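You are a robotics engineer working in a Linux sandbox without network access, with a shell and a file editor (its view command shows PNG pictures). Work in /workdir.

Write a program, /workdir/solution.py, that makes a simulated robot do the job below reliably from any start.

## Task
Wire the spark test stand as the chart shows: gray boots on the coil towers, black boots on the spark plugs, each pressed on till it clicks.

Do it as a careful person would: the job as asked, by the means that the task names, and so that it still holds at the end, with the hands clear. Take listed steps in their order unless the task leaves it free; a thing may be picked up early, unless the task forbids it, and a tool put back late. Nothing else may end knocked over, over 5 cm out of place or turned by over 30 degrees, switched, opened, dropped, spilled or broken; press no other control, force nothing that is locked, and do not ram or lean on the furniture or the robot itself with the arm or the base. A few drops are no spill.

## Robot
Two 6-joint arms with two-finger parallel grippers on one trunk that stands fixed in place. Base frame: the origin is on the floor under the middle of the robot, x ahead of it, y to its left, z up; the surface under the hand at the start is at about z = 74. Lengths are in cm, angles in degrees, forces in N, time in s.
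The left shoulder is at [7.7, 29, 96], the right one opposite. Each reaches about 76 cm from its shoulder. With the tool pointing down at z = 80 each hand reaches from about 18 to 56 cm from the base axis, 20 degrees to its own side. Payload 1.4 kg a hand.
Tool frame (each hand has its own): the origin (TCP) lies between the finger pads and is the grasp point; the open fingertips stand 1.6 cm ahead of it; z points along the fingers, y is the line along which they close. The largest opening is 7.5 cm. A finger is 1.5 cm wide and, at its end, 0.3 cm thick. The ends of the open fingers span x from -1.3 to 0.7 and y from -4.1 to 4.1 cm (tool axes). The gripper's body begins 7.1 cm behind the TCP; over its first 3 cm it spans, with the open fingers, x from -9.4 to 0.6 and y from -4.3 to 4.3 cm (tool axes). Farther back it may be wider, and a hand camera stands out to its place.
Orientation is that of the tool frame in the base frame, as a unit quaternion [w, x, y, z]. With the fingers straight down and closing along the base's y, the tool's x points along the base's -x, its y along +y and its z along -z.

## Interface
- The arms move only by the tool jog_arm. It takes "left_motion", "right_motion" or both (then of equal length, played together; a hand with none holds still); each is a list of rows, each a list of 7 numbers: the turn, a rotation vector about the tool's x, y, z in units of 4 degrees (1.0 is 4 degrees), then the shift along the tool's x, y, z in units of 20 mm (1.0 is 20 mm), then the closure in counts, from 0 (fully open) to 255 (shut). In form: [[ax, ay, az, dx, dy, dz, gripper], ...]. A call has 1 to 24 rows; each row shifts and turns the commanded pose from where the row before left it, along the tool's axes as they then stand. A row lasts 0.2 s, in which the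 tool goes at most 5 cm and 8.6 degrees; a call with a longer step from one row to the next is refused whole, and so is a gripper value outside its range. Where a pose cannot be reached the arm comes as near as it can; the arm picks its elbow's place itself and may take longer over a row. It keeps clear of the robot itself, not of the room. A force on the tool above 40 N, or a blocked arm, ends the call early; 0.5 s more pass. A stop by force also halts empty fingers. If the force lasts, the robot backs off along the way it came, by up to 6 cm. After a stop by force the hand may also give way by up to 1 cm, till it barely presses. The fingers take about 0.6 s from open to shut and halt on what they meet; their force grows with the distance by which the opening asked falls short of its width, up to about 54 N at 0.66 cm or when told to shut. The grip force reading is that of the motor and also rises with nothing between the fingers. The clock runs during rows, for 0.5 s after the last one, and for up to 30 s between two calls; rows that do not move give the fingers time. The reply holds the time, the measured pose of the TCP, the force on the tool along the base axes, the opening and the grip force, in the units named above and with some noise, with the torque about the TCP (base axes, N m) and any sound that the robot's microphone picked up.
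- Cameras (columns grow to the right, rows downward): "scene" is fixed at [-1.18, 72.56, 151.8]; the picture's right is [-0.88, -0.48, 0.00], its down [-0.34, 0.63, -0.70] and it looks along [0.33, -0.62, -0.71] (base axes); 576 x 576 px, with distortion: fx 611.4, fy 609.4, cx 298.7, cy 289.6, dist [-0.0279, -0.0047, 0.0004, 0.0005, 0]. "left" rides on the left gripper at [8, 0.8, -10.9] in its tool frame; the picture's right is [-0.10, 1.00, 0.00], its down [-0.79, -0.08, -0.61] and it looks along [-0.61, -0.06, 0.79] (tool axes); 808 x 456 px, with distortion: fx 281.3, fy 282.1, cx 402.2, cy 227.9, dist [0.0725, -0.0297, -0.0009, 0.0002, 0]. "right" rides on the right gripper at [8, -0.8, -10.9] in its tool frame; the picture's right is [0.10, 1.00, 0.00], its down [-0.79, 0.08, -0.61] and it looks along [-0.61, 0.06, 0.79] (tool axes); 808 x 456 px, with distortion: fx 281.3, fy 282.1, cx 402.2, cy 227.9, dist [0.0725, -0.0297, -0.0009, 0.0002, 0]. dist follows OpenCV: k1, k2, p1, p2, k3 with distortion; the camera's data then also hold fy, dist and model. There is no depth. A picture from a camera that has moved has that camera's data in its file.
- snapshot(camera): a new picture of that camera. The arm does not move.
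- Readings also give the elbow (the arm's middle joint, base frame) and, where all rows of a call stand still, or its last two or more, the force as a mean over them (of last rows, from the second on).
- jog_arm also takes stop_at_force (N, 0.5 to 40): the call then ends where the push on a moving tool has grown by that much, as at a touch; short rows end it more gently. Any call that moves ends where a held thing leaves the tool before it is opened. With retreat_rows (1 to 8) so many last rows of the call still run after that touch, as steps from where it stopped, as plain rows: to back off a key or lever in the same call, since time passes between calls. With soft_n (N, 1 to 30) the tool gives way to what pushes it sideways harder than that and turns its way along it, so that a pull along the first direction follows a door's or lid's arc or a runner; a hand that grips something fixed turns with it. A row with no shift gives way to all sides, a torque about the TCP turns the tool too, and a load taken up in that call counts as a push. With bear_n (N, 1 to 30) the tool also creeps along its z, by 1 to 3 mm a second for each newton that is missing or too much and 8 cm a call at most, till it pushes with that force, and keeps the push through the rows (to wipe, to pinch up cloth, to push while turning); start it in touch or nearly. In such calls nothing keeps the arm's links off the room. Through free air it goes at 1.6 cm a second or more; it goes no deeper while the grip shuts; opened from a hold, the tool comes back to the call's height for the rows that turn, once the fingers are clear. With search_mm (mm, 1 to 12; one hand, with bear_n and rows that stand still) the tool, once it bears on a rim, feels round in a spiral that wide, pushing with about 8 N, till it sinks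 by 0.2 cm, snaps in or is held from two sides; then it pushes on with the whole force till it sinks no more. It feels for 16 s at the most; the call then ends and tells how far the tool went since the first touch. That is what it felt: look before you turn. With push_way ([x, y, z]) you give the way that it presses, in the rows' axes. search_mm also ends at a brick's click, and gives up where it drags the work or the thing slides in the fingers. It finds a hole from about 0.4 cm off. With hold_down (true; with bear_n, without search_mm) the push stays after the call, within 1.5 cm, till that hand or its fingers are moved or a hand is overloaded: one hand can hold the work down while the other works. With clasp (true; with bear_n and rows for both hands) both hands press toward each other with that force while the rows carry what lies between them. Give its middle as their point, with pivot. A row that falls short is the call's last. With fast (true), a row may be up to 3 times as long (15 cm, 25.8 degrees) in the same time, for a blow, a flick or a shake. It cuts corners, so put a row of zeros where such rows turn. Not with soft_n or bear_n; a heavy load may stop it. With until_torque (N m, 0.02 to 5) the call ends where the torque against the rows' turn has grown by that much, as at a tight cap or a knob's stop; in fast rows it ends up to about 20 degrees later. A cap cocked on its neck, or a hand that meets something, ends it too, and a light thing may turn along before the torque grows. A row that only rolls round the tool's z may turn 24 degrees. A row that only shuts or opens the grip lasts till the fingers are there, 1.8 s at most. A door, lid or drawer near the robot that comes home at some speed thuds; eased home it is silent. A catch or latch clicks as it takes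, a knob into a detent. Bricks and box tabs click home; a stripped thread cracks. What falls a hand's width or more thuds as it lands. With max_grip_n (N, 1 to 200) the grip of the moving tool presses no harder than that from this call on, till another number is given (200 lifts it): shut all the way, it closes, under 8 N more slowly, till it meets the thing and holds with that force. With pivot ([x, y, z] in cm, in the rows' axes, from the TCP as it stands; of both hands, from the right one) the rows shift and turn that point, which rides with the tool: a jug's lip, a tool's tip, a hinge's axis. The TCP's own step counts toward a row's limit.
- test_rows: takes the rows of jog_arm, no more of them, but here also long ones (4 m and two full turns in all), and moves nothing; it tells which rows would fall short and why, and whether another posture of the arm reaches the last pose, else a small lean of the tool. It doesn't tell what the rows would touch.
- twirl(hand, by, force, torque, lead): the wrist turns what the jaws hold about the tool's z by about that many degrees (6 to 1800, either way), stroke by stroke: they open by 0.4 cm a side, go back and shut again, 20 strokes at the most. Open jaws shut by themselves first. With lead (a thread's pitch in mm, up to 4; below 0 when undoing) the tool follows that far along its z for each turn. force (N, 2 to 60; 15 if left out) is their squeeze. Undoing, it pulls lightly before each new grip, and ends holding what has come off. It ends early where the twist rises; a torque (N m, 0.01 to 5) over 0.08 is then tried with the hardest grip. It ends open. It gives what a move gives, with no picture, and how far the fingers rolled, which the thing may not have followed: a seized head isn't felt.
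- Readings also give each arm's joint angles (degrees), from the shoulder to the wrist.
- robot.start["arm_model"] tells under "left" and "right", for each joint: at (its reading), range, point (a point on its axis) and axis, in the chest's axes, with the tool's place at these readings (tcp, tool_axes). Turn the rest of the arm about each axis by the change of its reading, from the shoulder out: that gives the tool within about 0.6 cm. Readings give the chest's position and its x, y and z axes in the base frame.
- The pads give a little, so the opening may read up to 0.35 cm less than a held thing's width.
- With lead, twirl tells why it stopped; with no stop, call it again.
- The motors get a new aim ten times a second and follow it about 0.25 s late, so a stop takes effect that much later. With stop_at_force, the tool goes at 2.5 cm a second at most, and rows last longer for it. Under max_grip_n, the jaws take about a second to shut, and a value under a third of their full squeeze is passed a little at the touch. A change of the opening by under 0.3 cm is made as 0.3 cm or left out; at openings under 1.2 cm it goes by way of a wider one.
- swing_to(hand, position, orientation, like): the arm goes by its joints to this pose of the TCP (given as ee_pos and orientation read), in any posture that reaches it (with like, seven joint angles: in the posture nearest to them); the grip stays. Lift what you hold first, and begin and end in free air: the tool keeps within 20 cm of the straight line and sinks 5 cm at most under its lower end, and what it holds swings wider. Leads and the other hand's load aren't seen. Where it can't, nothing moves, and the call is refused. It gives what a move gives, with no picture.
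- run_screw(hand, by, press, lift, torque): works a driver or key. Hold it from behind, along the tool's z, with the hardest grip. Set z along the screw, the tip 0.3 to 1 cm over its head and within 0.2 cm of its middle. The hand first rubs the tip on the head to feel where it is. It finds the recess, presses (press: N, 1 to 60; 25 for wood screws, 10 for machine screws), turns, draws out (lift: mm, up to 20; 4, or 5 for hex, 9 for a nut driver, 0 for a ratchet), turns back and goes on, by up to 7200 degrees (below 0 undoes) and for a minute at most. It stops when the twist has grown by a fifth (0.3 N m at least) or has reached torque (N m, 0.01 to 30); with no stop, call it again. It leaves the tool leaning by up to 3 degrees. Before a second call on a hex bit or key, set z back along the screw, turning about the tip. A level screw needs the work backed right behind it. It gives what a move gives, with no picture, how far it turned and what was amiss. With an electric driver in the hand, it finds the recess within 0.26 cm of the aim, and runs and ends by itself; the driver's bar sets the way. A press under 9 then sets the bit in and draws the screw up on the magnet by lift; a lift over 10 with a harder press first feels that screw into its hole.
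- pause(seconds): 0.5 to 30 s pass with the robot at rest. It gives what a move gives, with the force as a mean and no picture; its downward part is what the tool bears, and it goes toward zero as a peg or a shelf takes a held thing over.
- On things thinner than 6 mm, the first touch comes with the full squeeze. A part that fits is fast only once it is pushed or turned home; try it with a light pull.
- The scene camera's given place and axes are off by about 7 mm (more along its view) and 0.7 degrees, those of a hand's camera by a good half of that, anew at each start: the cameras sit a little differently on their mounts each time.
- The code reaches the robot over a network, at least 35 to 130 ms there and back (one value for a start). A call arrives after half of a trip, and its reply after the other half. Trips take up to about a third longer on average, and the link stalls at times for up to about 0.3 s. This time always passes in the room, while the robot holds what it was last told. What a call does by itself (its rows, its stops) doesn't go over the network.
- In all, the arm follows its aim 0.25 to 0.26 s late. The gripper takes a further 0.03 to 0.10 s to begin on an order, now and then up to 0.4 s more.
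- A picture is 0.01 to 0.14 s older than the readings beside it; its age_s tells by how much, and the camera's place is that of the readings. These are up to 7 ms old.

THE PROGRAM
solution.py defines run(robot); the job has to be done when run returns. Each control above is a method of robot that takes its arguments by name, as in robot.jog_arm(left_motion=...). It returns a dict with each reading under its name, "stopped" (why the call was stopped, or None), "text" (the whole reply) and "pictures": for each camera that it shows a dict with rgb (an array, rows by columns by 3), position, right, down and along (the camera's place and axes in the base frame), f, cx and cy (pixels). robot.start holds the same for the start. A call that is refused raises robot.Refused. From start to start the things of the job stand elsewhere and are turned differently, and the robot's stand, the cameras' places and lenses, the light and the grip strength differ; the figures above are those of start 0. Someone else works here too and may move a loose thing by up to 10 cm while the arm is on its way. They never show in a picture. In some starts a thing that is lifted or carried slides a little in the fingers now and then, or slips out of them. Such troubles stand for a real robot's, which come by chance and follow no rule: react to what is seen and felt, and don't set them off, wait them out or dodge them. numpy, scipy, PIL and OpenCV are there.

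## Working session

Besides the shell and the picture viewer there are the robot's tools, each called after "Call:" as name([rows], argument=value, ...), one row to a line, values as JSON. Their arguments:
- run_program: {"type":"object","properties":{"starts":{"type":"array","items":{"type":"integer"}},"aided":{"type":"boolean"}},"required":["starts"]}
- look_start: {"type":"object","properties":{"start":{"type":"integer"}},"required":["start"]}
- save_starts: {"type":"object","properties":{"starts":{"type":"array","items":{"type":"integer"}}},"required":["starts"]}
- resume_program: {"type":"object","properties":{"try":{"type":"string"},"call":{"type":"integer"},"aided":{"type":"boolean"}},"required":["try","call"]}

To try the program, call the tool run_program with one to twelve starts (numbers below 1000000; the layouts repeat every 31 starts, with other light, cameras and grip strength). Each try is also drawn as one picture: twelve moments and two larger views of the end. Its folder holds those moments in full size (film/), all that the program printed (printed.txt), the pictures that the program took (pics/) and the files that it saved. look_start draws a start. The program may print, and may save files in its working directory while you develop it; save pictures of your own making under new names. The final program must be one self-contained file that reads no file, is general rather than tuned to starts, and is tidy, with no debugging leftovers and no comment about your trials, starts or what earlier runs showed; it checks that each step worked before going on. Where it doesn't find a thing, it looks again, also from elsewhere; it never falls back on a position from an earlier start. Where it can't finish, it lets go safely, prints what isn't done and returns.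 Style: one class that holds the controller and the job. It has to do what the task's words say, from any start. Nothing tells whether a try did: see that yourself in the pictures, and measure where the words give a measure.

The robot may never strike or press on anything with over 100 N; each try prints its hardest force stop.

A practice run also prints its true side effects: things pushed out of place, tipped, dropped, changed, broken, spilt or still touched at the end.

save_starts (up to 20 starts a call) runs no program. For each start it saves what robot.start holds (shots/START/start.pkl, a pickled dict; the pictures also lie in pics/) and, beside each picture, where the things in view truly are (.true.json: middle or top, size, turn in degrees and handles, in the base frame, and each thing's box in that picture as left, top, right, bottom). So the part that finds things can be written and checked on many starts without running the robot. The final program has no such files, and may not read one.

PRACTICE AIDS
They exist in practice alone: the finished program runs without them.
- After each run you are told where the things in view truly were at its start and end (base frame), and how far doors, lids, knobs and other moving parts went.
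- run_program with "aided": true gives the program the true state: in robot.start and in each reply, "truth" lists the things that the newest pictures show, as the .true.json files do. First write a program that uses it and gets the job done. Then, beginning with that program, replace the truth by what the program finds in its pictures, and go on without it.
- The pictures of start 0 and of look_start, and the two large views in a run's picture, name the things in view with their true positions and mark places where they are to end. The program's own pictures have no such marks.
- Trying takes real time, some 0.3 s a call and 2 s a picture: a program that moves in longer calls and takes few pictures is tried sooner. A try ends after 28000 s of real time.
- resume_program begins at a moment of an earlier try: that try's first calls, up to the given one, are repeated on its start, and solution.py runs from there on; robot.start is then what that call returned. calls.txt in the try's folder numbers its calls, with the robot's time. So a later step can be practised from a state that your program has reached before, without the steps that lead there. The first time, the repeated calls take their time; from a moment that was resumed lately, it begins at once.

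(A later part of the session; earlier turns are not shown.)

```bash
cd /workdir; ls runs | tail -50; ls runs/*start477* runs/*start105* | head -60; cat dev/wrap.py; cat dev/e39.py; cat mk.sh
```

```text
034_start491
034_start493
034_start494
035_start497
035_start502
035_start505
035_start506
035_start507
035_start509
035_start510
035_start516
035_start518
035_start520
035_start521
035_start524
036_start0
037_start529
037_start530
037_start531
037_start542
037_start547
037_start549
037_start552
037_start554
037_start555
037_start557
038_start558
038_start559
038_start563
038_start564
038_start565
038_start566
038_start567
038_start568
038_start574
038_start579
038_start581
038_start588
039_start589
039_start600
039_start602
039_start603
039_start605
039_start606
039_start607
039_start608
039_start610
039_start613
039_start615
039_start618
runs/029_start105:
calls.txt
ck00.pkl
ck02.pkl
ck04.pkl
ck06.pkl
ck08.pkl
ck09.pkl
ck10.pkl
ck11.pkl
ck12.pkl
ck13.pkl
ck15.pkl
ck17.pkl
ck23.pkl
ck24.pkl
film
film.png
leads008.pkl
leads027.pkl
leads045.pkl
leads063.pkl
leads081.pkl
leads086.pkl
leads119.pkl
leads137.pkl
leads155.pkl
leads160.pkl
leads172.pkl
leads177.pkl
leads184.pkl
leads189.pkl
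leads201.pkl
leads206.pkl
leads213.pkl
leads218.pkl
leads225.pkl
leads247.pkl
leads252.pkl
leads259.pkl
log.txt
pics
printed.txt
solution.py
v001.pkl
v002.pkl
v003.pkl
v004.pkl
v005.pkl
v006.pkl
v007.pkl
v008.pkl
v009.pkl
v010.pkl
v011.pkl
v012.pkl
v013.pkl
v014.pkl
v015.pkl
v016.pkl


# ================= development wrapper
import pickle, time, os, traceback
np.set_printoptions(precision=2, suppress=True, linewidth=220, legacy='1.25')
DEG = np.repeat([57.3, 1], 3)
def W(*a):
    with open('log.txt', 'a') as f: print(*a, file=f)
class Counting:
    def __init__(s, r): s.r = r; s.n = 0; s.start = r.start; s.Refused = r.Refused; s.pic = None
    def jog_arm(s, **k):
        s.n += 1; r = s.r.jog_arm(**k)
        x = [l for l in r['text'].split('\n') if not l.startswith(('t:', 'left_', 'right_', 'chest')) and 'joints allow' not in l and not l.startswith('stops so far')]
        if x or r['stopped']: W('      !! call', s.n, r['stopped'], x)
        return r
    def swing_to(s, **k):
        s.n += 1; W('      !! swing', s.n); return s.r.swing_to(**k)
    def snapshot(s, **k):
        s.n += 1; r = s.r.snapshot(**k); s.pic = r['pictures'][k['camera']]; s.truth = r.get('truth'); return r
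def bdesc(b):
    a = b.pose[:3, 0]
    return f"{b.kind[0]}{along(b, length_of(b.kind) / 2)} yaw{np.degrees(np.arctan2(a[1], a[0])):.0f} up{np.degrees(np.arcsin(a[2])):.0f} m{getattr(b, 'merit', 0):.2f}"
def pdesc(T):
    R = T[:3, :3] @ DOWN; e = Rotation.from_matrix(R).as_euler('ZXY', degrees=True)
    return f"{T[:3, 3]} y{e[0]:.0f} l{e[1]:.0f} p{-e[2]:.0f}"
FITS = []
_fit = fit_boot
def fit_boot(view, boot):
    f = _fit(view, boot); FITS.append((view.pose, boot, f)); return f
class Dev(SparkStandWirer):
    shot = 0; pending = None; quiet = False; op = -1
    def flush(s):
        if s.pending:
            d = s.pending; d['fits'] = FITS[-3:] if len(FITS) <= 3 else []; d['loose'] = s.loose if len(FITS) > 3 else []
            pickle.dump(d, open(f"v{d['n']:03d}.pkl", 'wb'))
        FITS.clear(); s.pending = None
    def look(s, view=None, gap=None, place=True):
        s.flush(); before = s.tool(); t = time.time()
        v = super().look(view, gap, place); s.shot += 1; v.share = getattr(v, 'share', -1)
        p = dict(s.robot.pic); p['rgb'] = cv2.imencode('.jpg', p['rgb'], [1, 97])[1]
        s.pending = dict(n=s.shot, pic=p, pose=v.pose.copy(), hand=s.hand, mount=s.mount[s.hand], gap=s.gap(), depths=dict(s.depths), held=s.held, expected=before @ s.mount[s.hand], truth=getattr(s.robot, "truth", None), errors=s.errors.copy(), share=v.share)
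        W(f"    look {s.shot} c{s.robot.n} {s.hand[0]} share {v.share:.2f} at {pdesc(s.tool())} corr {(s.tool() - before)[:3, 3]} {np.degrees(turn_of(s.tool()[:3, :3] @ before[:3, :3].T))} gap {s.gap()} cpu {time.time() - t:.1f}")
        return v
    def drive(s, stops, *a, **k):
        ok = super().drive(stops, *a, **k); s.drives = getattr(s, 'drives', 0) + 1
        if s.quiet is not False:
            h = s.hand; R = s.tool()[:3, :3] @ s.held.pose[:3, 0]
            W(f"      c{s.robot.n} mouth {s.mouth(s.quiet)} ax {np.degrees(R[1:])} F {s.reply[h + '_force']} lag {(s.aim[h] - s.reading(h))[:3, 3]} gap {s.gap()}")
        elif getattr(s, 'goal', None) is not None: s.tr.append(str((s.tool() - s.goal)[:3, 3]))
        return ok
    def reach(s, goal, *a, **k):
        s.goal, s.tr = goal, []; r = super().reach(goal, *a, **k); s.goal = None
        W(f"    reach c{s.robot.n} {pdesc(goal)} {' '.join(s.tr)} F {s.reply[s.hand + '_force']}"); return r
    def travel(s, goal, *a, **k):
        super().travel(goal, *a, **k); W(f"    travel c{s.robot.n} t{s.reply['t']:.0f} {s.hand[0]} {pdesc(goal)} err {(s.tool() - goal)[:3, 3]} q {np.degrees(s.joints()).round()}")
    def slide(s, post, rolled, depth, most):
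        W('    slide', post, round(depth, 2)); s.quiet = post
        try: return super().slide(post, rolled, depth, most)
        finally: s.quiet = False
    def plan(s, boot, *a, **k):
        t = time.time(); p = super().plan(boot, *a, **k)
        W(f"    plan {bdesc(boot)} -> {p.hand} cost {p.cost:.2f} grip {pdesc(p.roll @ p.grip)} cpu {time.time() - t:.1f}"); return p
    def survey(s, *a, **k):
        t = time.time(); v = super().survey(*a, **k); W('    loose', '; '.join(map(bdesc, s.loose))); s.views = v; return v
    def find_lead(s, post):
        l = super().find_lead(post); s.flush()
        pickle.dump(dict(best=l, lying=s.lying, loose=s.loose, shots=list(range(s.shot - len(s.views) + 1, s.shot + 1))), open(f'leads{s.shot:03d}.pkl', 'wb')); s.views = None
        W(f"    # LEAD look {s.shot} {bdesc(l.boots.get('gray') or l.boots['black'])} wing {'gray' in l.boots and wing_of(l)} crossed {is_crossed(l)} ends {len(l.boots)} others {len(s.lying)}"); return l
    def find_black(s, lead):
        b = super().find_black(lead); s.views = None; W(f"    # BLACK look {s.shot} {bdesc(b)}"); return b
    def lay_down(s, *a):
        W('    # LAY', a); super().lay_down(*a)
    def uncross(s, lead):
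        r = super().uncross(lead); W('    # UNCROSS', r); return r
    def plan_pinch(s, lead):
        p = super().plan_pinch(lead); W(f"    # PINCHPLAN cost {p.cost:.2f} {pdesc(p.pose)}"); return p
    def pinch(s, lead, plan):
        W(f"    # PINCH look {s.shot + 1}"); return super().pinch(lead, plan)
    def draw(s, boot, plan):
        W('    # DRAW', bdesc(boot), plan.shift, plan.hand, round(plan.cost, 2), pdesc(plan.pose)); super().draw(boot, plan)
    def inspect(s):
        s.flush(); s.op += 1; W(f'== op {s.op} inspect look {s.shot + 1}')
        super().inspect(); W('    # INSPECT', ' '.join(f"{k}:{v:.2f}" for k, v in sorted(s.depths.items())))
    def follow(s, stops):
        try: super().follow(stops)
        finally:
            if s.held: W(f"    follow c{s.robot.n} {pdesc(s.tool())} F {s.reply[s.hand + '_force']} gap {s.gap()}")
    def open_to(s, gap):
        if gap == 0 and FITS: W('    boot', bdesc(FITS[-1][2]), s.versus(FITS[-1][2]))
        super().open_to(gap)
        if gap == 0: W('    squeeze gap', s.gap(), s.reply[s.hand + '_gripper_force'])
    def see_on(s, post):
        try: return super().see_on(post)
        finally: W('    seen', post, bdesc(FITS[-1][2]), 'mouth', along(FITS[-1][2], length_of(kind_of(post))) - tip_of(post))
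    def let_go(s):
        import sys
        W('    # NOTE', f'c{s.robot.n} look {s.shot}', sys.exc_info()[1]); s.notes = getattr(s, 'notes', 0) + 1
        if s.notes >= 12: raise KeyboardInterrupt
        super().let_go()
    def calibrate_hands(s):
        if not RESUME: super().calibrate_hands()
    def versus(s, b):
        T = s.robot.truth
        if not T: return ''
        T = [t for t in (T['things'] if isinstance(T, dict) else T) if t['name'] == b.kind + ' boot']
        if not T: return ''
        b = carried(stand_pose(s.errors), b); c = along(b, length_of(b.kind) / 2); t = min(T, key=lambda t: np.linalg.norm(c - t['centre']))
        return f"| est-true {c - t['centre']} up {np.degrees(np.arcsin(b.pose[2, 0])):.1f} tilt {t.get('tilt')}"
    def check_held(s, post):
        old = s.held; super().check_held(post); g = s.grip_now(); s.pending['held'] = s.held; s.pending['held0'] = old
        W(f"    held {'COVERED' if old is s.held else 'moved'} {np.linalg.norm(along(old, 4.5) - along(s.held, 4.5)):.2f} grip {pdesc(g)} mouth {apply(s.tool(), along(s.held, length_of(s.held.kind)))} {s.versus(carried(s.tool(), s.held))}")
    def wire(s, lead, posts):
        s.turn = getattr(s, 'turn', 0) + 1
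        if s.turn <= getattr(s, 'skip', 0): return
        s.flush(); s.views = None
        pickle.dump({k: v for k, v in s.__dict__.items() if k not in ('robot', 'reply')} | dict(calls=s.robot.n), open(f'ck{s.op + 1:02d}.pkl', 'wb'))
        super().wire(lead, posts)
    def move(s, lead, post):
        s.flush(); s.op += 1
        W(f"== op {s.op} {lead}->{post} c{s.robot.n} t{s.reply['t']:.0f} real {time.time() - s.t0:.0f}")
        if s.op >= STOP: raise KeyboardInterrupt
        super().move(lead, post)
def run(robot):
    r = Counting(robot)
    try:
        if RESUME:
            d = Dev.__new__(Dev); d.__dict__.update(pickle.load(open(RESUME, 'rb'))); d.robot, d.reply, r.n = r, robot.start, d.calls
            if 'left_ee_pos' not in d.reply: d.reply = robot.pause(seconds=0.5); r.n += 1
            d.t0 = time.time(); d.skip, d.turn = d.turn - 1, 0; d.run()
        else:
            d = Dev(r); d.t0 = time.time(); d.run()
    except KeyboardInterrupt: pass
    except Exception:
        W(traceback.format_exc()); print(traceback.format_exc().split('\n')[-2])
    d.flush(); W('== end', d.reply['t'], time.time() - d.t0); print('op', getattr(d, 'op', None), 't', d.reply['t'], 'real', round(time.time() - d.t0), len(d.depths), 'on')
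DROPS = {600: '2', 602: '1', 603: '3', 606: '8', 607: '7', 608: '6'}
_put = Dev.put
def put(s, post, home):
    start = int(os.getcwd().split('start')[-1]) if 'start' in os.getcwd() else 0
    if DROPS.get(start) == post and not getattr(s, 'dropped', 0) and s.tool()[2, 3] > 9 and s.tool()[0, 3] > 1.5:
        s.dropped = 1; T = s.tool()
        s.follow([s.joints_at(frame(origin=3 * Z) @ T), s.joints_at(frame(origin=[-0.5, 0.8 * (tip_of(post)[1] - T[1, 3]), 3]) @ T)])
        s.open_to(3); s.open_to(0); W('    # DROPPED')
        raise RuntimeError('dropped on purpose')
    return _put(s, post, home)
Dev.put = put
#!/bin/bash
# [EXP=file] mk.sh STOP [RESUME]
cd /workdir; cat src/*.py dev/wrap.py $EXP > solution.py; echo "STOP = ${1:-99}; RESUME = '${2}'" >> solution.py; python -c "import ast;ast.parse(open('solution.py').read())"
```

```bash
cd /workdir; for s in 603 607 608; do echo "== $s"; cat runs/039_start$s/printed.txt | tail -25; ls runs/039_start$s/ck*; done
```

```text
== 603
move D 3: dropped on purpose
move D 3: the hand can't get at the black boot
move D 3: the hand can't get at the black boot
move D 3: the hand can't get at the black boot
move D 3: the hand can't get at the black boot
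move D 3: the hand can't get at the black boot
move D 6: the hand can't get at the black boot
move D 6: the hand can't get at the black boot
move D 6: the hand can't get at the black boot
move D 6: the hand can't get at the black boot
move D 6: the hand can't get at the black boot
move D 6: the hand can't get at the black boot
op 29 t 2057.2 real 4143 13 on
runs/039_start603/ck00.pkl
runs/039_start603/ck02.pkl
runs/039_start603/ck04.pkl
runs/039_start603/ck06.pkl
runs/039_start603/ck07.pkl
runs/039_start603/ck08.pkl
runs/039_start603/ck09.pkl
runs/039_start603/ck15.pkl
runs/039_start603/ck17.pkl
runs/039_start603/ck19.pkl
runs/039_start603/ck21.pkl
runs/039_start603/ck22.pkl
runs/039_start603/ck23.pkl
runs/039_start603/ck24.pkl
== 607
move F 7: dropped on purpose
move F 7: the hand can't get at the black boot
move F 7: the hand can't get at the black boot
move F 7: the hand can't get at the black boot
move F 7: the hand can't get at the black boot
move F 7: the hand can't get at the black boot
move F 7: the fingers didn't get down beside the boot
move F 7: the fingers didn't shut on the boot alone
Not done: the black boot of lead F on 7.
op 29 t 2329.7 real 4505 15 on
runs/039_start607/ck00.pkl
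runs/039_start607/ck02.pkl
runs/039_start607/ck04.pkl
runs/039_start607/ck06.pkl
runs/039_start607/ck07.pkl
runs/039_start607/ck08.pkl
runs/039_start607/ck09.pkl
runs/039_start607/ck10.pkl
runs/039_start607/ck12.pkl
runs/039_start607/ck14.pkl
runs/039_start607/ck16.pkl
runs/039_start607/ck17.pkl
runs/039_start607/ck18.pkl
runs/039_start607/ck24.pkl
runs/039_start607/ck25.pkl
runs/039_start607/ck26.pkl
== 608
move D 6: dropped on purpose
move D 6: the hand can't get at the black boot
move D 6: the fingers didn't shut on the boot alone
move D 6: the hand can't get at the black boot
move D 6: the hand can't get at the black boot
move D 6: the hand can't get at the black boot
move D 6: the hand can't get at the black boot
move D 6: the hand can't get at the black boot
Not done: the black boot of lead D on 6.
op 29 t 2426.5 real 4838 15 on
runs/039_start608/ck00.pkl
runs/039_start608/ck02.pkl
runs/039_start608/ck04.pkl
runs/039_start608/ck06.pkl
runs/039_start608/ck07.pkl
runs/039_start608/ck08.pkl
runs/039_start608/ck09.pkl
runs/039_start608/ck10.pkl
runs/039_start608/ck12.pkl
runs/039_start608/ck14.pkl
runs/039_start608/ck16.pkl
runs/039_start608/ck17.pkl
runs/039_start608/ck18.pkl
runs/039_start608/ck19.pkl
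runs/039_start608/ck25.pkl
runs/039_start608/ck26.pkl
```

```bash
cd /workdir; for s in 603 607 608; do echo "== $s"; grep -n -A14 "DROPPED" runs/039_start$s/log.txt | cut -c1-220 | grep -v "reach\|follow" ; grep -n "BLACK" runs/039_start$s/log.txt | tail -9 | cut -c1-120; done; cat dev/off.py; cat dev/t93.py; cat src/h_space.py
```

```text
== 603
535:    # DROPPED
536-    # NOTE c423 look 92 dropped on purpose
539-== op 10 D->3 c426 t651 real 1319
540-    travel c427 t654 l [-5.6   8.31 12.2 ] y-0 l0 p10 err [ 0.03  0.18 -0.03] q [ 26.   8. 123.  41.  95.  25.]
541-    look 93 c428 l share 0.87 at [-5.59  8.45 12.21] y0 l0 p10 corr [-0.02 -0.04  0.04] [ 0.18 -0.01 -0.05] gap 3.21 cpu 2.3
542-    travel c429 t665 l [-5.4  13.04 12.2 ] y-60 l0 p10 err [0.03 0.16 0.04] q [ 20.   5. 126.  42.  84. -40.]
543-    look 94 c430 l share 0.90 at [-5.46 13.04 12.35] y-59 l0 p10 corr [-0.1  -0.16  0.11] [ 0.23 -0.19  0.  ] gap 3.21 cpu 4.0
544-    loose b[1.04 3.09 0.9 ] yaw-15 up1 m0.67
545-    travel c431 t674 l [-4.16  1.23 14.81] y-40 l0 p-0 err [0.04 0.04 0.01] q [37. 25. 95. 61. 90. -3.]
546-    look 95 c432 l share 0.82 at [-4.18  1.19 14.79] y-40 l-0 p0 corr [-0.06 -0.08 -0.03] [-0.01  0.   -0.04] gap 3.21 cpu 2.5
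547-    travel c433 t689 l [-3.41 14.48 14.81] y20 l0 p-0 err [ 0.06  0.14 -0.03] q [  9.  14. 110.  57.  91.  28.]
548-    look 96 c434 l share 0.82 at [-3.26 14.78 14.8 ] y20 l0 p-0 corr [0.09 0.16 0.02] [-0.01  0.05  0.03] gap 3.21 cpu 2.7
549-    travel c435 t705 l [-3.63 -4.69 14.81] y-0 l0 p-0 err [ 0.24 -0.17 -0.27] q [40. 32. 84. 64. 91. 39.]
800:    # BLACK look 150 b[ -3.04 -11.96   1.11] yaw-8 up0 m1.02
903:    # BLACK look 169 b[ -3.02 -15.97   1.02] yaw-8 up1 m1.03
1004:    # BLACK look 188 b[ -2.91 -18.78   0.82] yaw-0 up-0 m1.02
1115:    # BLACK look 203 b[-0.48  4.04  4.14] yaw-6 up16 m0.94
1131:    # BLACK look 208 b[-0.5   4.05  4.17] yaw-6 up17 m0.92
1147:    # BLACK look 213 b[-0.52  4.02  4.22] yaw-7 up17 m0.91
1163:    # BLACK look 218 b[-0.47  4.15  3.99] yaw-8 up14 m0.89
1179:    # BLACK look 223 b[-0.6   3.9   4.39] yaw-6 up13 m0.91
1195:    # BLACK look 228 b[-0.42  4.25  3.79] yaw-5 up10 m0.90
== 607
1142:    # DROPPED
1143-    # NOTE c935 look 203 dropped on purpose
1144-== op 19 F->7 c936 t1486 real 2889
1145-    travel c937 t1488 r [ -4.55 -12.31  11.59] y-0 l0 p10 err [-0.25 -0.3   0.17] q [ 31.  13. 117.  42.  95.  30.]
1146-    look 204 c938 r share 0.92 at [ -4.79 -12.5   11.82] y-0 l-1 p10 corr [0.02 0.11 0.07] [-0.17 -0.02 -0.09] gap 3.2 cpu 2.4
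1147-    travel c939 t1498 r [ -4.87 -16.13  11.59] y60 l0 p10 err [-0.27 -0.3   0.21] q [ 28.   9. 123.  41.  84. -32.]
1148-    look 205 c940 r share 0.86 at [ -5.28 -16.36  11.94] y60 l-0 p10 corr [-0.14  0.06  0.14] [ 0.07 -0.07  0.15] gap 3.2 cpu 2.4
1149-    loose b[ -1.58 -21.74   0.78] yaw-18 up-1 m0.96; g[-4.98  7.37  0.95] yaw11 up-1 m0.66; g[ -2.17 -11.95   1.01] yaw-99 up-1 m0.60
1150-    travel c941 t1505 r [-3.45 -4.64 14.02] y40 l0 p-0 err [-0.42 -0.25  0.12] q [42. 32. 86. 63. 89.  1.]
1151-    look 206 c942 r share 0.80 at [-4.   -4.74 14.19] y40 l0 p-0 corr [-0.14  0.14  0.04] [0.   0.08 0.07] gap 3.2 cpu 2.4
1152-    travel c943 t1528 r [ -2.54 -18.8   14.02] y-20 l0 p-0 err [-0.32 -0.23  0.37] q [ 15.  16. 108.  57.  90.  34.]
1153-    look 207 c944 r share 0.84 at [ -2.73 -19.15  14.45] y-20 l-0 p-0 corr [ 0.13 -0.12  0.06] [ 0.01  0.02 -0.22] gap 3.2 cpu 2.1
1154-    travel c945 t1541 r [-2.7   0.69 14.02] y-0 l0 p-0 err [-0.46 -0.15  0.2 ] q [43. 38. 75. 67. 90. 42.]
1155-    look 208 c946 r share 0.82 at [-3.15  0.64 14.15] y0 l-0 p0 corr [ 0.01  0.1  -0.07] [-0.19 -0.02  0.05] gap 3.2 cpu 2.1
1156-    loose b[ -1.59 -21.82   0.76] yaw-18 up-1 m1.00; b[-0.11 -8.57  3.51] yaw7 up-2 m0.81; b[-0.68 -8.88  5.78] yaw9 up9 m0.72; g[ 4.92 11.48  3.67] yaw74 up4 m0.64; g[-1.1  -2.57  1.13] yaw-84 up1 m0.61; g[ 6.22 11
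1157:    # BLACK look 208 b[-0.11 -8.57  3.51] yaw7 up-2 m0.81
1173:    # BLACK look 213 b[ 0.1  -8.17  3.25] yaw8 up1 m0.79
1189:    # BLACK look 218 b[-0.12 -8.58  3.48] yaw7 up-2 m0.77
1205:    # BLACK look 223 b[-0.02 -8.55  3.38] yaw6 up1 m0.81
1221:    # BLACK look 228 b[-0.03 -8.55  3.33] yaw6 up-0 m0.80
1277:    # BLACK look 235 b[ -1.6  -21.78   0.79] yaw-18 up-1 m1.04
1327:    # BLACK look 243 b[-1.65 21.93  0.84] yaw18 up-1 m1.04
1398:    # BLACK look 259 b[-0.88 -8.69  5.88] yaw10 up7 m0.70
1424:    # BLACK look 267 b[-1.3  -8.42  5.67] yaw8 up8 m0.82
== 608
1106:    # DROPPED
1107-    # NOTE c924 look 187 dropped on purpose
1108-== op 20 D->6 c925 t1379 real 2787
1109-    travel c926 t1383 r [-16.18 -41.06  26.96] y-59 l-0 p2 err [-0.04 -0.05  0.09] q [-58.   5.  92.  81.  90.   0.]
1110-    travel c927 t1389 l [-4.97  8.02 11.84] y-0 l0 p10 err [-0.05 -0.09  0.29] q [ 53.  34.  85.  51. 101.  54.]
1111-    look 188 c928 l share 0.86 at [-5.04  7.99 12.13] y-0 l-0 p10 corr [-0.02  0.06  0.01] [ 0.05 -0.2   0.02] gap 2.94 cpu 2.1
1112-    travel c929 t1401 l [-5.33 12.35 11.84] y-60 l0 p10 err [ 0.07 -0.05  0.17] q [52. 27. 97. 44. 91. -7.]
1113-    look 189 c930 l share 0.77 at [-5.3  12.24 12.12] y-60 l0 p10 corr [-0.04 -0.06  0.11] [ 0.12 -0.16 -0.07] gap 2.94 cpu 2.1
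1114-    loose g[6.17 6.04 1.04] yaw-62 up2 m0.73; b[ -0.66 -20.49   0.84] yaw-69 up-1 m0.64; g[ 5.96 11.44  1.13] yaw73 up1 m0.61; b[1.16 3.07 0.95] yaw-18 up2 m0.61; g[-1.28 12.02  1.05] yaw74 up0 m0.42; g[8.04 5.56 1.
1115-    travel c931 t1410 l [-5.37  1.87 14.34] y-40 l0 p10 err [-0.01 -0.09  0.13] q [59. 46. 60. 62. 96. 20.]
1116-    look 190 c932 l share 0.75 at [-5.36  1.92 14.41] y-40 l-0 p10 corr [ 0.01  0.14 -0.06] [ 0.12 -0.05  0.23] gap 2.94 cpu 2.7
1117-    travel c933 t1438 l [-2.79 14.4  14.34] y20 l0 p-0 err [ 0.12 -0.04 -0.04] q [40. 30. 87. 60. 93. 61.]
1118-    look 191 c934 l share 0.75 at [-2.47 14.47 14.36] y20 l0 p0 corr [0.2  0.11 0.07] [ 0.09 -0.16  0.18] gap 2.94 cpu 1.5
1119-    travel c935 t1457 l [-6.84 -4.98 14.01] y-0 l0 p20 err [-0.04 -0.1  -0.01] q [ 67.  58.  38.  72. 111.  66.]
1120-    look 192 c936 l share 0.84 at [-7.03 -4.93 13.83] y-0 l0 p20 corr [-0.15  0.15 -0.18] [ 0.13  0.   -0.01] gap 2.94 cpu 2.0
1122:    # BLACK look 192 b[-0.33  4.11  3.44] yaw-9 up3 m0.83
1138:    # BLACK look 197 b[-1.45  4.64  6.08] yaw-9 up7 m0.83
1169:    # BLACK look 205 b[-0.48  4.37  1.9 ] yaw-6 up4 m0.87
1185:    # BLACK look 210 b[-0.44  4.61  2.  ] yaw-2 up6 m0.86
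1201:    # BLACK look 215 b[-0.39  4.36  1.86] yaw-7 up6 m0.84
1211:    # BLACK look 217 b[ -1.76 -21.95   0.75] yaw-18 up-2 m1.04
1261:    # BLACK look 225 b[-2.68 21.03  0.8 ] yaw15 up1 m1.04
1339:    # BLACK look 244 b[-1.37  3.89  3.55] yaw-2 up3 m0.42
1362:    # BLACK look 252 b[-1.37  3.99  3.53] yaw0 up3 m0.49
# offline harness: ideal arm
import pickle,sys,os,time
os.makedirs('/tmp/mock',exist_ok=True); os.chdir('/tmp/mock'); open('log.txt','w')
exec(open('/workdir/solution.py').read())
def W(*a): print(*a)
class R:
    class Refused(Exception): pass
    def __init__(s):
        s.start=pickle.load(open('/workdir/shots/0/start.pkl','rb')); s.r=dict(s.start); s.n=0; s.truth=None
    def jog_arm(s,**k):
        for h in HANDS:
            if h+'_motion' in k:
                T=frame(Rotation.from_quat(np.roll(s.r[h+'_orientation'],-1)).as_matrix(),s.r[h+'_ee_pos'])
                for row in k[h+'_motion']:
                    assert np.linalg.norm(row[:3])*4<8.6 and np.linalg.norm(row[3:6])*2<5,row
                    T=T@nudge(np.array(row[:6])*np.repeat([np.radians(4),2],3))
                s.r=dict(s.r); s.r[h+'_orientation']=np.roll(Rotation.from_matrix(T[:3,:3]).as_quat(),1); s.r[h+'_ee_pos']=T[:3,3]; s.r[h+'_finger_gap']=max(7.5*(1-row[6]/255),1.8); s.r['stopped']=None; s.r['text']='t:'
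        return s.r
def loadv(run,s,n):
    d=pickle.load(open(f'/workdir/runs/{int(run):03d}_start{s}/v{n:03d}.pkl','rb')); p=dict(d['pic']); p['rgb']=cv2.imdecode(p['rgb'],1)
    v=view_of(p); v.rgb=p['rgb']; v.pose=d['mount']; v.hidden=grown(hand_mask(v,d['gap']),1); v.pose=d['pose']; return v,d
def state(run,s,n):
    "state at the leads file of look n"
    L=pickle.load(open(f'/workdir/runs/{run:03d}_start{s}/leads{n:03d}.pkl','rb')); V=[loadv(run,s,k) for k in L['shots']]; e=V[-1][1]
    d=Dev(R()); d.errors=e['errors']; d.hand=e['hand']; d.depths=e['depths']; d.loose=L['loose']; d.offset={h:joint_errors(d.errors,h).copy() for h in HANDS}
    for l in filter(None,[L['best']]+L['lying']): l.on_top=getattr(l,'on_top',False)
    d.chart=chart_balls(find_chart([v for v,_ in V])[0]); return d,[l for l in [L['best']]+L['lying'] if l]
exec(open('/workdir/dev/off.py').read())
def test(r,s,ns,post,heights=(1,3.5,6)):
    views=[]; t=time.time()
    for n in ns:
        v,d=loadv(r,s,n)
        M=[boot_on(p,x) for p,x in d['depths'].items()]
        v.hidden|=grown(covered(v,[boot_hull(b)[:None if b.pose[2,3]>max(heights) else 10] for b in M]),4)
        v.boots=[b for h in heights for b in loose_boots(v,37,h)]; views.append(v)
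        print('  view',n,'; '.join(bdesc(b) for b in v.boots if b.kind=='black'))
    L=distinct([triangulated(b,views) for b in distinct([b for v in views for b in v.boots])])
    D=Dev(R()); D.errors=d['errors']; D.hand=d['hand']; D.depths=d['depths']; D.loose=[b for b in L if b.merit-.25*(not b.confirmed)>.45]; D.offset={h:joint_errors(D.errors,h).copy() for h in HANDS}
    print(r,s,'cpu',time.time()-t,'gray:','; '.join(bdesc(b) for b in D.loose if b.kind=='gray'))
    for b in L:
        if b.kind=='black':
            print('    ',bdesc(b),b.confirmed)
            if b.merit>.6 and b.confirmed: D.plan(b,None,post)
test(38,574,(295,297,298),'7')
test(38,574,(297,298,299),'7')
test(38,579,(181,182,183),'3')
test(35,524,(234,235,236),'3')


# --------------------------------------------------------------- clearance
# Obstacles are balls (x, y, z, radius) in the stand's frame.

HEIGHTS = np.array([-1.4, 0.0, 1.4, 3.3, 4.5, 5.2, 10.2, 10.3])  # above the TCP
THICKNESS = np.array([0.25, 0.5, 0.75, 1.55, 2.1, 2.4, 2.45, 1.5])  # of a finger there
CAMERA_BOX = np.array([8.85, 0.8, -12.0]) + np.array(list(itertools.product((-1.25, 1.25), repeat=3))) @ np.array(
    [[-0.79, -0.08, -0.61], [-0.1, 1.0, 0.0], [-0.61, -0.06, 0.79]])
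PLATFORM = np.array([[-20.0, -42.0, 81.0], [16.0, 42.0, 86.0]])


def row_of_balls(start, end, radius):
    count = int(np.linalg.norm(np.subtract(end, start)) / 0.8) + 2
    return np.c_[np.linspace(start, end, count), np.full(count, radius)]


def stand_balls():
    rows = [((x, -15.4, z), (x, 15.4, z), 0.35) for x, z in ((2.77, 5.25), (2.77, 2.5), (6.37, 5.25))]
    rows += [((x, -16.5, z), (x, 16.5, z), radius) for x, radius in ((10.95, 0.5), (11.95, 0.85)) for z in (9.3, 11.3)]
    rows += [((0.0, -19.2, 0.3), (0.0, 19.2, 0.3), 0.3)]
    for side in (1, -1):
        rows += [((0, side * y, 0.3), (12.6, side * y, 0.3), 0.3) for y in (17.5, 19.2)]
        rows += [((2.77, side * 15.4, z), (6.37, side * 15.4, z), 0.35) for z in (2.5, 5.25)]
        rows += [((11.45, side * 15, 1), (11.45, side * 15, 8.8), 1.15)]
        rows += [((x, side * 18.1, 0.4), (x, side * 18.1, 0.5), 0.75) for x in (1.1, 11.3)]
    for y in COLUMNS:
        rows += [((0.55, y, TOWER_Z), (2, y, TOWER_Z), 0.62), ((6.2, y, PLUG_Z), (6.3, y, PLUG_Z), 0.3),
                 ((6.9, y, PLUG_Z), (8, y, PLUG_Z), 0.47), ((8.7, y, PLUG_Z), (10, y, PLUG_Z), 0.7)]
    return np.vstack([row_of_balls(*row) for row in rows])


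def chart_balls(pose):
    face = on_chart(*np.meshgrid(np.linspace(-19.5, 19.5, 14), np.arange(1.5, 30, 3))) + [1.5, 0, -1]
    centres = apply(pose, np.vstack([face, list(itertools.product((5, 8, 11, 14), (-19.5, 19.5), [0]))]))
    return np.c_[centres, np.full(len(centres), 2.0)]


def boot_balls(boot, cable=3.0):
    """Balls that fill a boot and a piece of its cable."""
    stations = np.r_[np.arange(-cable, 0, 0.7), np.linspace(0.3, length_of(boot.kind) - 0.7, 6)]
    return np.c_[along(boot, stations), np.interp(stations, *PROFILE[boot.kind].T, left=CABLE)]


def cable_balls(view, boot):
    """Balls for the cables that the view shows on the table around a boot."""
    spots = at_height(view, np.argwhere(view.red & ~view.hidden)[:, ::-1], CABLE)
    spots = np.unique(np.rint(3 * spots[np.linalg.norm(spots - along(boot, 2.5), axis=1) < 4]), axis=0) / 3
    return np.c_[spots[:, :2], np.tile([0.5, 0.12], (len(spots), 1))]


def ball_clearance(poses, gap, balls, shutting=False):
    """For each tool pose, about how far the hand stays from the nearest ball, as it is or while it shuts."""
    if len(poses) > 400:
        return np.concatenate([ball_clearance(part, gap, balls, shutting) for part in np.array_split(poses, 4)])
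    middle = poses[:, :3, 3].mean(axis=0)
    balls = balls[np.linalg.norm(balls[:, :3] - middle, axis=1) < 19 + np.abs(poses[:, :3, 3] - middle).max()]
    if not len(balls):
        return np.full(len(poses), 9.0)
    local = ((balls[None, :, :3] - poses[:, None, :3, 3]) @ poses[:, :3, :3]).astype(np.float32)
    back, aside, height = local[..., 0], np.abs(local[..., 1]), -local[..., 2]
    outer = np.maximum(gap / 2 + np.interp(height, HEIGHTS, THICKNESS), 4.3 * (height > 6.7) * (height < 10.3))
    inner = gap / 2 - 0.25 * (height > 3.9)
    blade, root = 0.74 * (-back - 2.0 - 0.86 * height), 0.96 * (2.34 - 0.29 * back - height)  # the finger's sloping front
    hand = np.maximum.reduce([np.minimum(blade, root), -back - np.where(height < 10.3, 9.7, 7.6), back - FINGER_BACK,
                              aside - outer, HEIGHTS[0] - height, np.minimum(inner - aside, 6.7 - height) - 9 * shutting])
    camera = np.maximum.reduce([np.abs(back - 5.3) - 5.3, aside - 2.2, np.abs(height - 12) - 2])
    return (np.minimum(hand, camera) - balls[:, 3]).min(axis=1)


def hand_corners(poses, hand, gap):
    """The hand's outermost corners at each tool pose, the camera's first."""
    corners = np.vstack([CAMERA_BOX * [1, HANDS[hand], 1], finger_corners(gap, 1).reshape(-1, 3),
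                         finger_corners(gap, -1).reshape(-1, 3),
                         list(itertools.product((-9.8, 0.7), (-4.3, 4.3), (-7.1, -10.1))), [(4, 0, -10), (2, 0, -14)],
                         list(itertools.product((-8.5, 0), (-4, 4), (-19, -26)))])
    return corners @ np.swapaxes(poses[:, :3, :3], 1, 2) + poses[:, None, :3, 3]


def body_clearance(corners):
    """For each set of the hand's corners in the base frame, its distance from the robot's platform and shoulders."""
    platform = np.maximum(PLATFORM[0] - corners, corners - PLATFORM[1]).max(axis=2)
    camera = corners[:, :8].mean(axis=1)
    shoulder = np.linalg.norm(np.c_[camera[:, 0], abs(camera[:, 1]), camera[:, 2]] - BASE, axis=1)
    return np.minimum.reduce([platform[:, :8].min(axis=1), platform[:, 8:].min(axis=1) - 0.6, shoulder - 8.5])


def off_body(hand, joints, gap):
    """Joint angles for the tool moved ahead or up as little as it takes to stay off the robot's body."""
    shifts = np.multiply.outer(np.arange(0, 7, 0.25), [X, Z, unit(X + Z)]).reshape(-1, 3)
    poses = frame(origin=shifts) @ chain(hand, joints)[0]
    first = (body_clearance(hand_corners(poses, hand, gap)) > 0.7).argmax()
    return joints_for(hand, poses[first])[0] if first else joints


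def shortfall(values, wanted):
    return np.maximum(1 - values / wanted, 0) ** 2


# ------------------------------------------------------------------- grips

OPENING = {"gray": 3.2, "black": 2.9, "cable": 2.1}
SQUEEZED = {"gray": (1.0, 1.5), "black": (1.35, 2.0)}  # the openings that a loose boot gives under the full grip
STATION = {"gray": 2.7, "black": 3.3}  # where the pads best hold a boot
SEATED = {"gray": 1.75, "black": 2.2}  # how deep a post goes into a boot that has clicked
LEANS = np.radians([0, 7, -7, 14, -14, 22, -22, 32, -32])
ROLLS = frame(about(0, LEANS))
SIDESTEPS = np.array([0, 0.25, -0.25, 0.5, -0.5])


def grip_choices(kind, either_way):
    """Tool poses in a boot's frame, and how much each is disliked."""
    yaw, pitch, shift, depth = np.array(list(itertools.product(
        (0, 180)[:1 + either_way], (-10, -4, 1, 5, 9, 13, 17, 22, 27, 32, 38, 45),
        (-0.9, -0.6, -0.3, 0), (0.7, 1.0)))).T
    axes = attitude(yaw, pitch)
    pads = np.stack([np.full_like(depth, -0.2), 0 * depth, depth], axis=1)
    origins = (STATION[kind] + shift)[:, None] * X - (axes @ pads[:, :, None])[..., 0]
    return frame(axes, origins), yaw / 400 + 0.1 * ((pitch - 17) / 20) ** 2 + 0.4 * shift ** 2 + 1.2 * (depth - 0.7) ** 2


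def pinch_choices(lead):
    """Tool poses that pinch a lead's cable near its bend, the points pinched, and how much each is disliked."""
    node, yaw, swing, pitch, lean = np.array(list(itertools.product(
        range(9, 42, 2), (0, 180), (0, 22, -22), (0, 12, 24, 36, 48), (0, 5, -5, 10, -10)))).T
    ways = unit(lead.points[node + 2] - lead.points[node - 2])
    axes = attitude(np.degrees(np.arctan2(ways[:, 1], ways[:, 0])) + yaw + swing, pitch, lean)
    straight = np.linalg.norm(lead.points[node + 3] - lead.points[node - 3], axis=1) / (6 * STEP)
    dislike = (((node - 25) / 18) ** 2 + 3 * (1 - straight) + 2 * ways[:, 2] ** 4
               + (swing / 30) ** 2 + (pitch / 70) ** 2 + (lean / 30) ** 2)
    return frame(axes, lead.points[node] - 0.3 * axes[..., 2]), node, dislike


def off_table(poses, gap, height):
    """Tool poses, each raised as far as it takes to keep the fingertips at a height."""
    tips = np.vstack([finger_corners(gap, side)[0] for side in (1, -1)])
    lowest = (poses[..., 2, :3] @ tips.T).min(axis=-1) + poses[..., 2, 3]
    return frame(origin=np.multiply.outer(np.maximum(height - lowest, 0), Z)) @ poses


def boot_pose(middle, heading):
    """The pose of a level boot, from where its middle is."""
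    return frame(about(2, heading), middle) @ frame(origin=-2.1 * X)


def heading_of(boot):
    return np.arctan2(boot.pose[1, 0], boot.pose[0, 0])


def side_of(post):
    return 1 if tip_of(post)[1] > 0 else -1


def hand_at(y):
    return "left" if y > 0 else "right"


def kind_of(post):
    return "gray" if post in TOWERS else "black"


def tip_of(post):
    if post in TOWERS:
        return np.array([0, COLUMNS[TOWERS.index(post)], TOWER_Z])
    return np.array([PLUG_X, COLUMNS[PLUGS.index(post)], PLUG_Z])


def boot_on(post, depth, spread=(3, 2, 0.3, 0.1, 0.15)):
    return boot_at(kind_of(post), tip_of(post) + (depth - length_of(kind_of(post))) * X, X, spread)


def levelled(boot):
    """A boot's pose, rolled so that its y is level."""
    return frame(np.column_stack([boot.pose[:3, 0], *across(boot.pose[:3, 0])]), boot.pose[:3, 3])


def lifted(poses, lean_axes, height):
    return frame(poses[..., :3, :3], poses[..., :3, 3] + height * lean_axes[..., :3, 2])


def gripped(boot):
    """A boot in the tool's frame, as the fingers centre it between them."""
    return boot_at(boot.kind, boot.pose[:3, 3] * [1, 0, 1], unit(boot.pose[:3, 0] * [1, 0, 1]), np.ones(5))
```

```bash
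cd /workdir/dev; python two.py f 3 39:603:95,96,97 39:607:206,207,208 39:608:203,204,205; cat two.py | head -40
```

```text
# two.py mode cols run:start:n ...
from vv import *
mode=sys.argv[1]; ims=[]; lab=[]
for a in sys.argv[3:]:
    run,s,ns=a.split(':')
    for n in ids(ns):
        v,d=loadv(run,s,n); sc={'z':2.2,'f':1,'m':1.3,'s':.66}[mode]; im=bgr(v,sc,.7)
        if mode in 'fm':
            try: dots(im,project(v,clear_edges(v,stand_model(),v.hidden|v.red)[0]),sc,(0,255,255),0)
            except Exception: pass
        for b in d['loose']: draw_boot(im,v,b,sc)
        for pose,b0,b in d['fits'][-1:]:
            v.pose=pose; draw_boot(im,v,b,sc,False)
        if d['held'] is not None:
            v.pose=d['mount']; h=d['held']; dots(im,np.vstack([rim_pixels(v,h,0,CABLE),rim_pixels(v,h,*PROFILE[h.kind][-1])]),sc,(0,255,0),1)
        if mode=='z': im=im[int(70*sc):int(270*sc),int(335*sc):int(470*sc)]
        if mode=='m': im=im[0:int(300*sc),int(230*sc):int(575*sc)]
        ims.append(im); lab.append(f'{s}:{n}')
show(ims,int(sys.argv[2]),1,lab)
```

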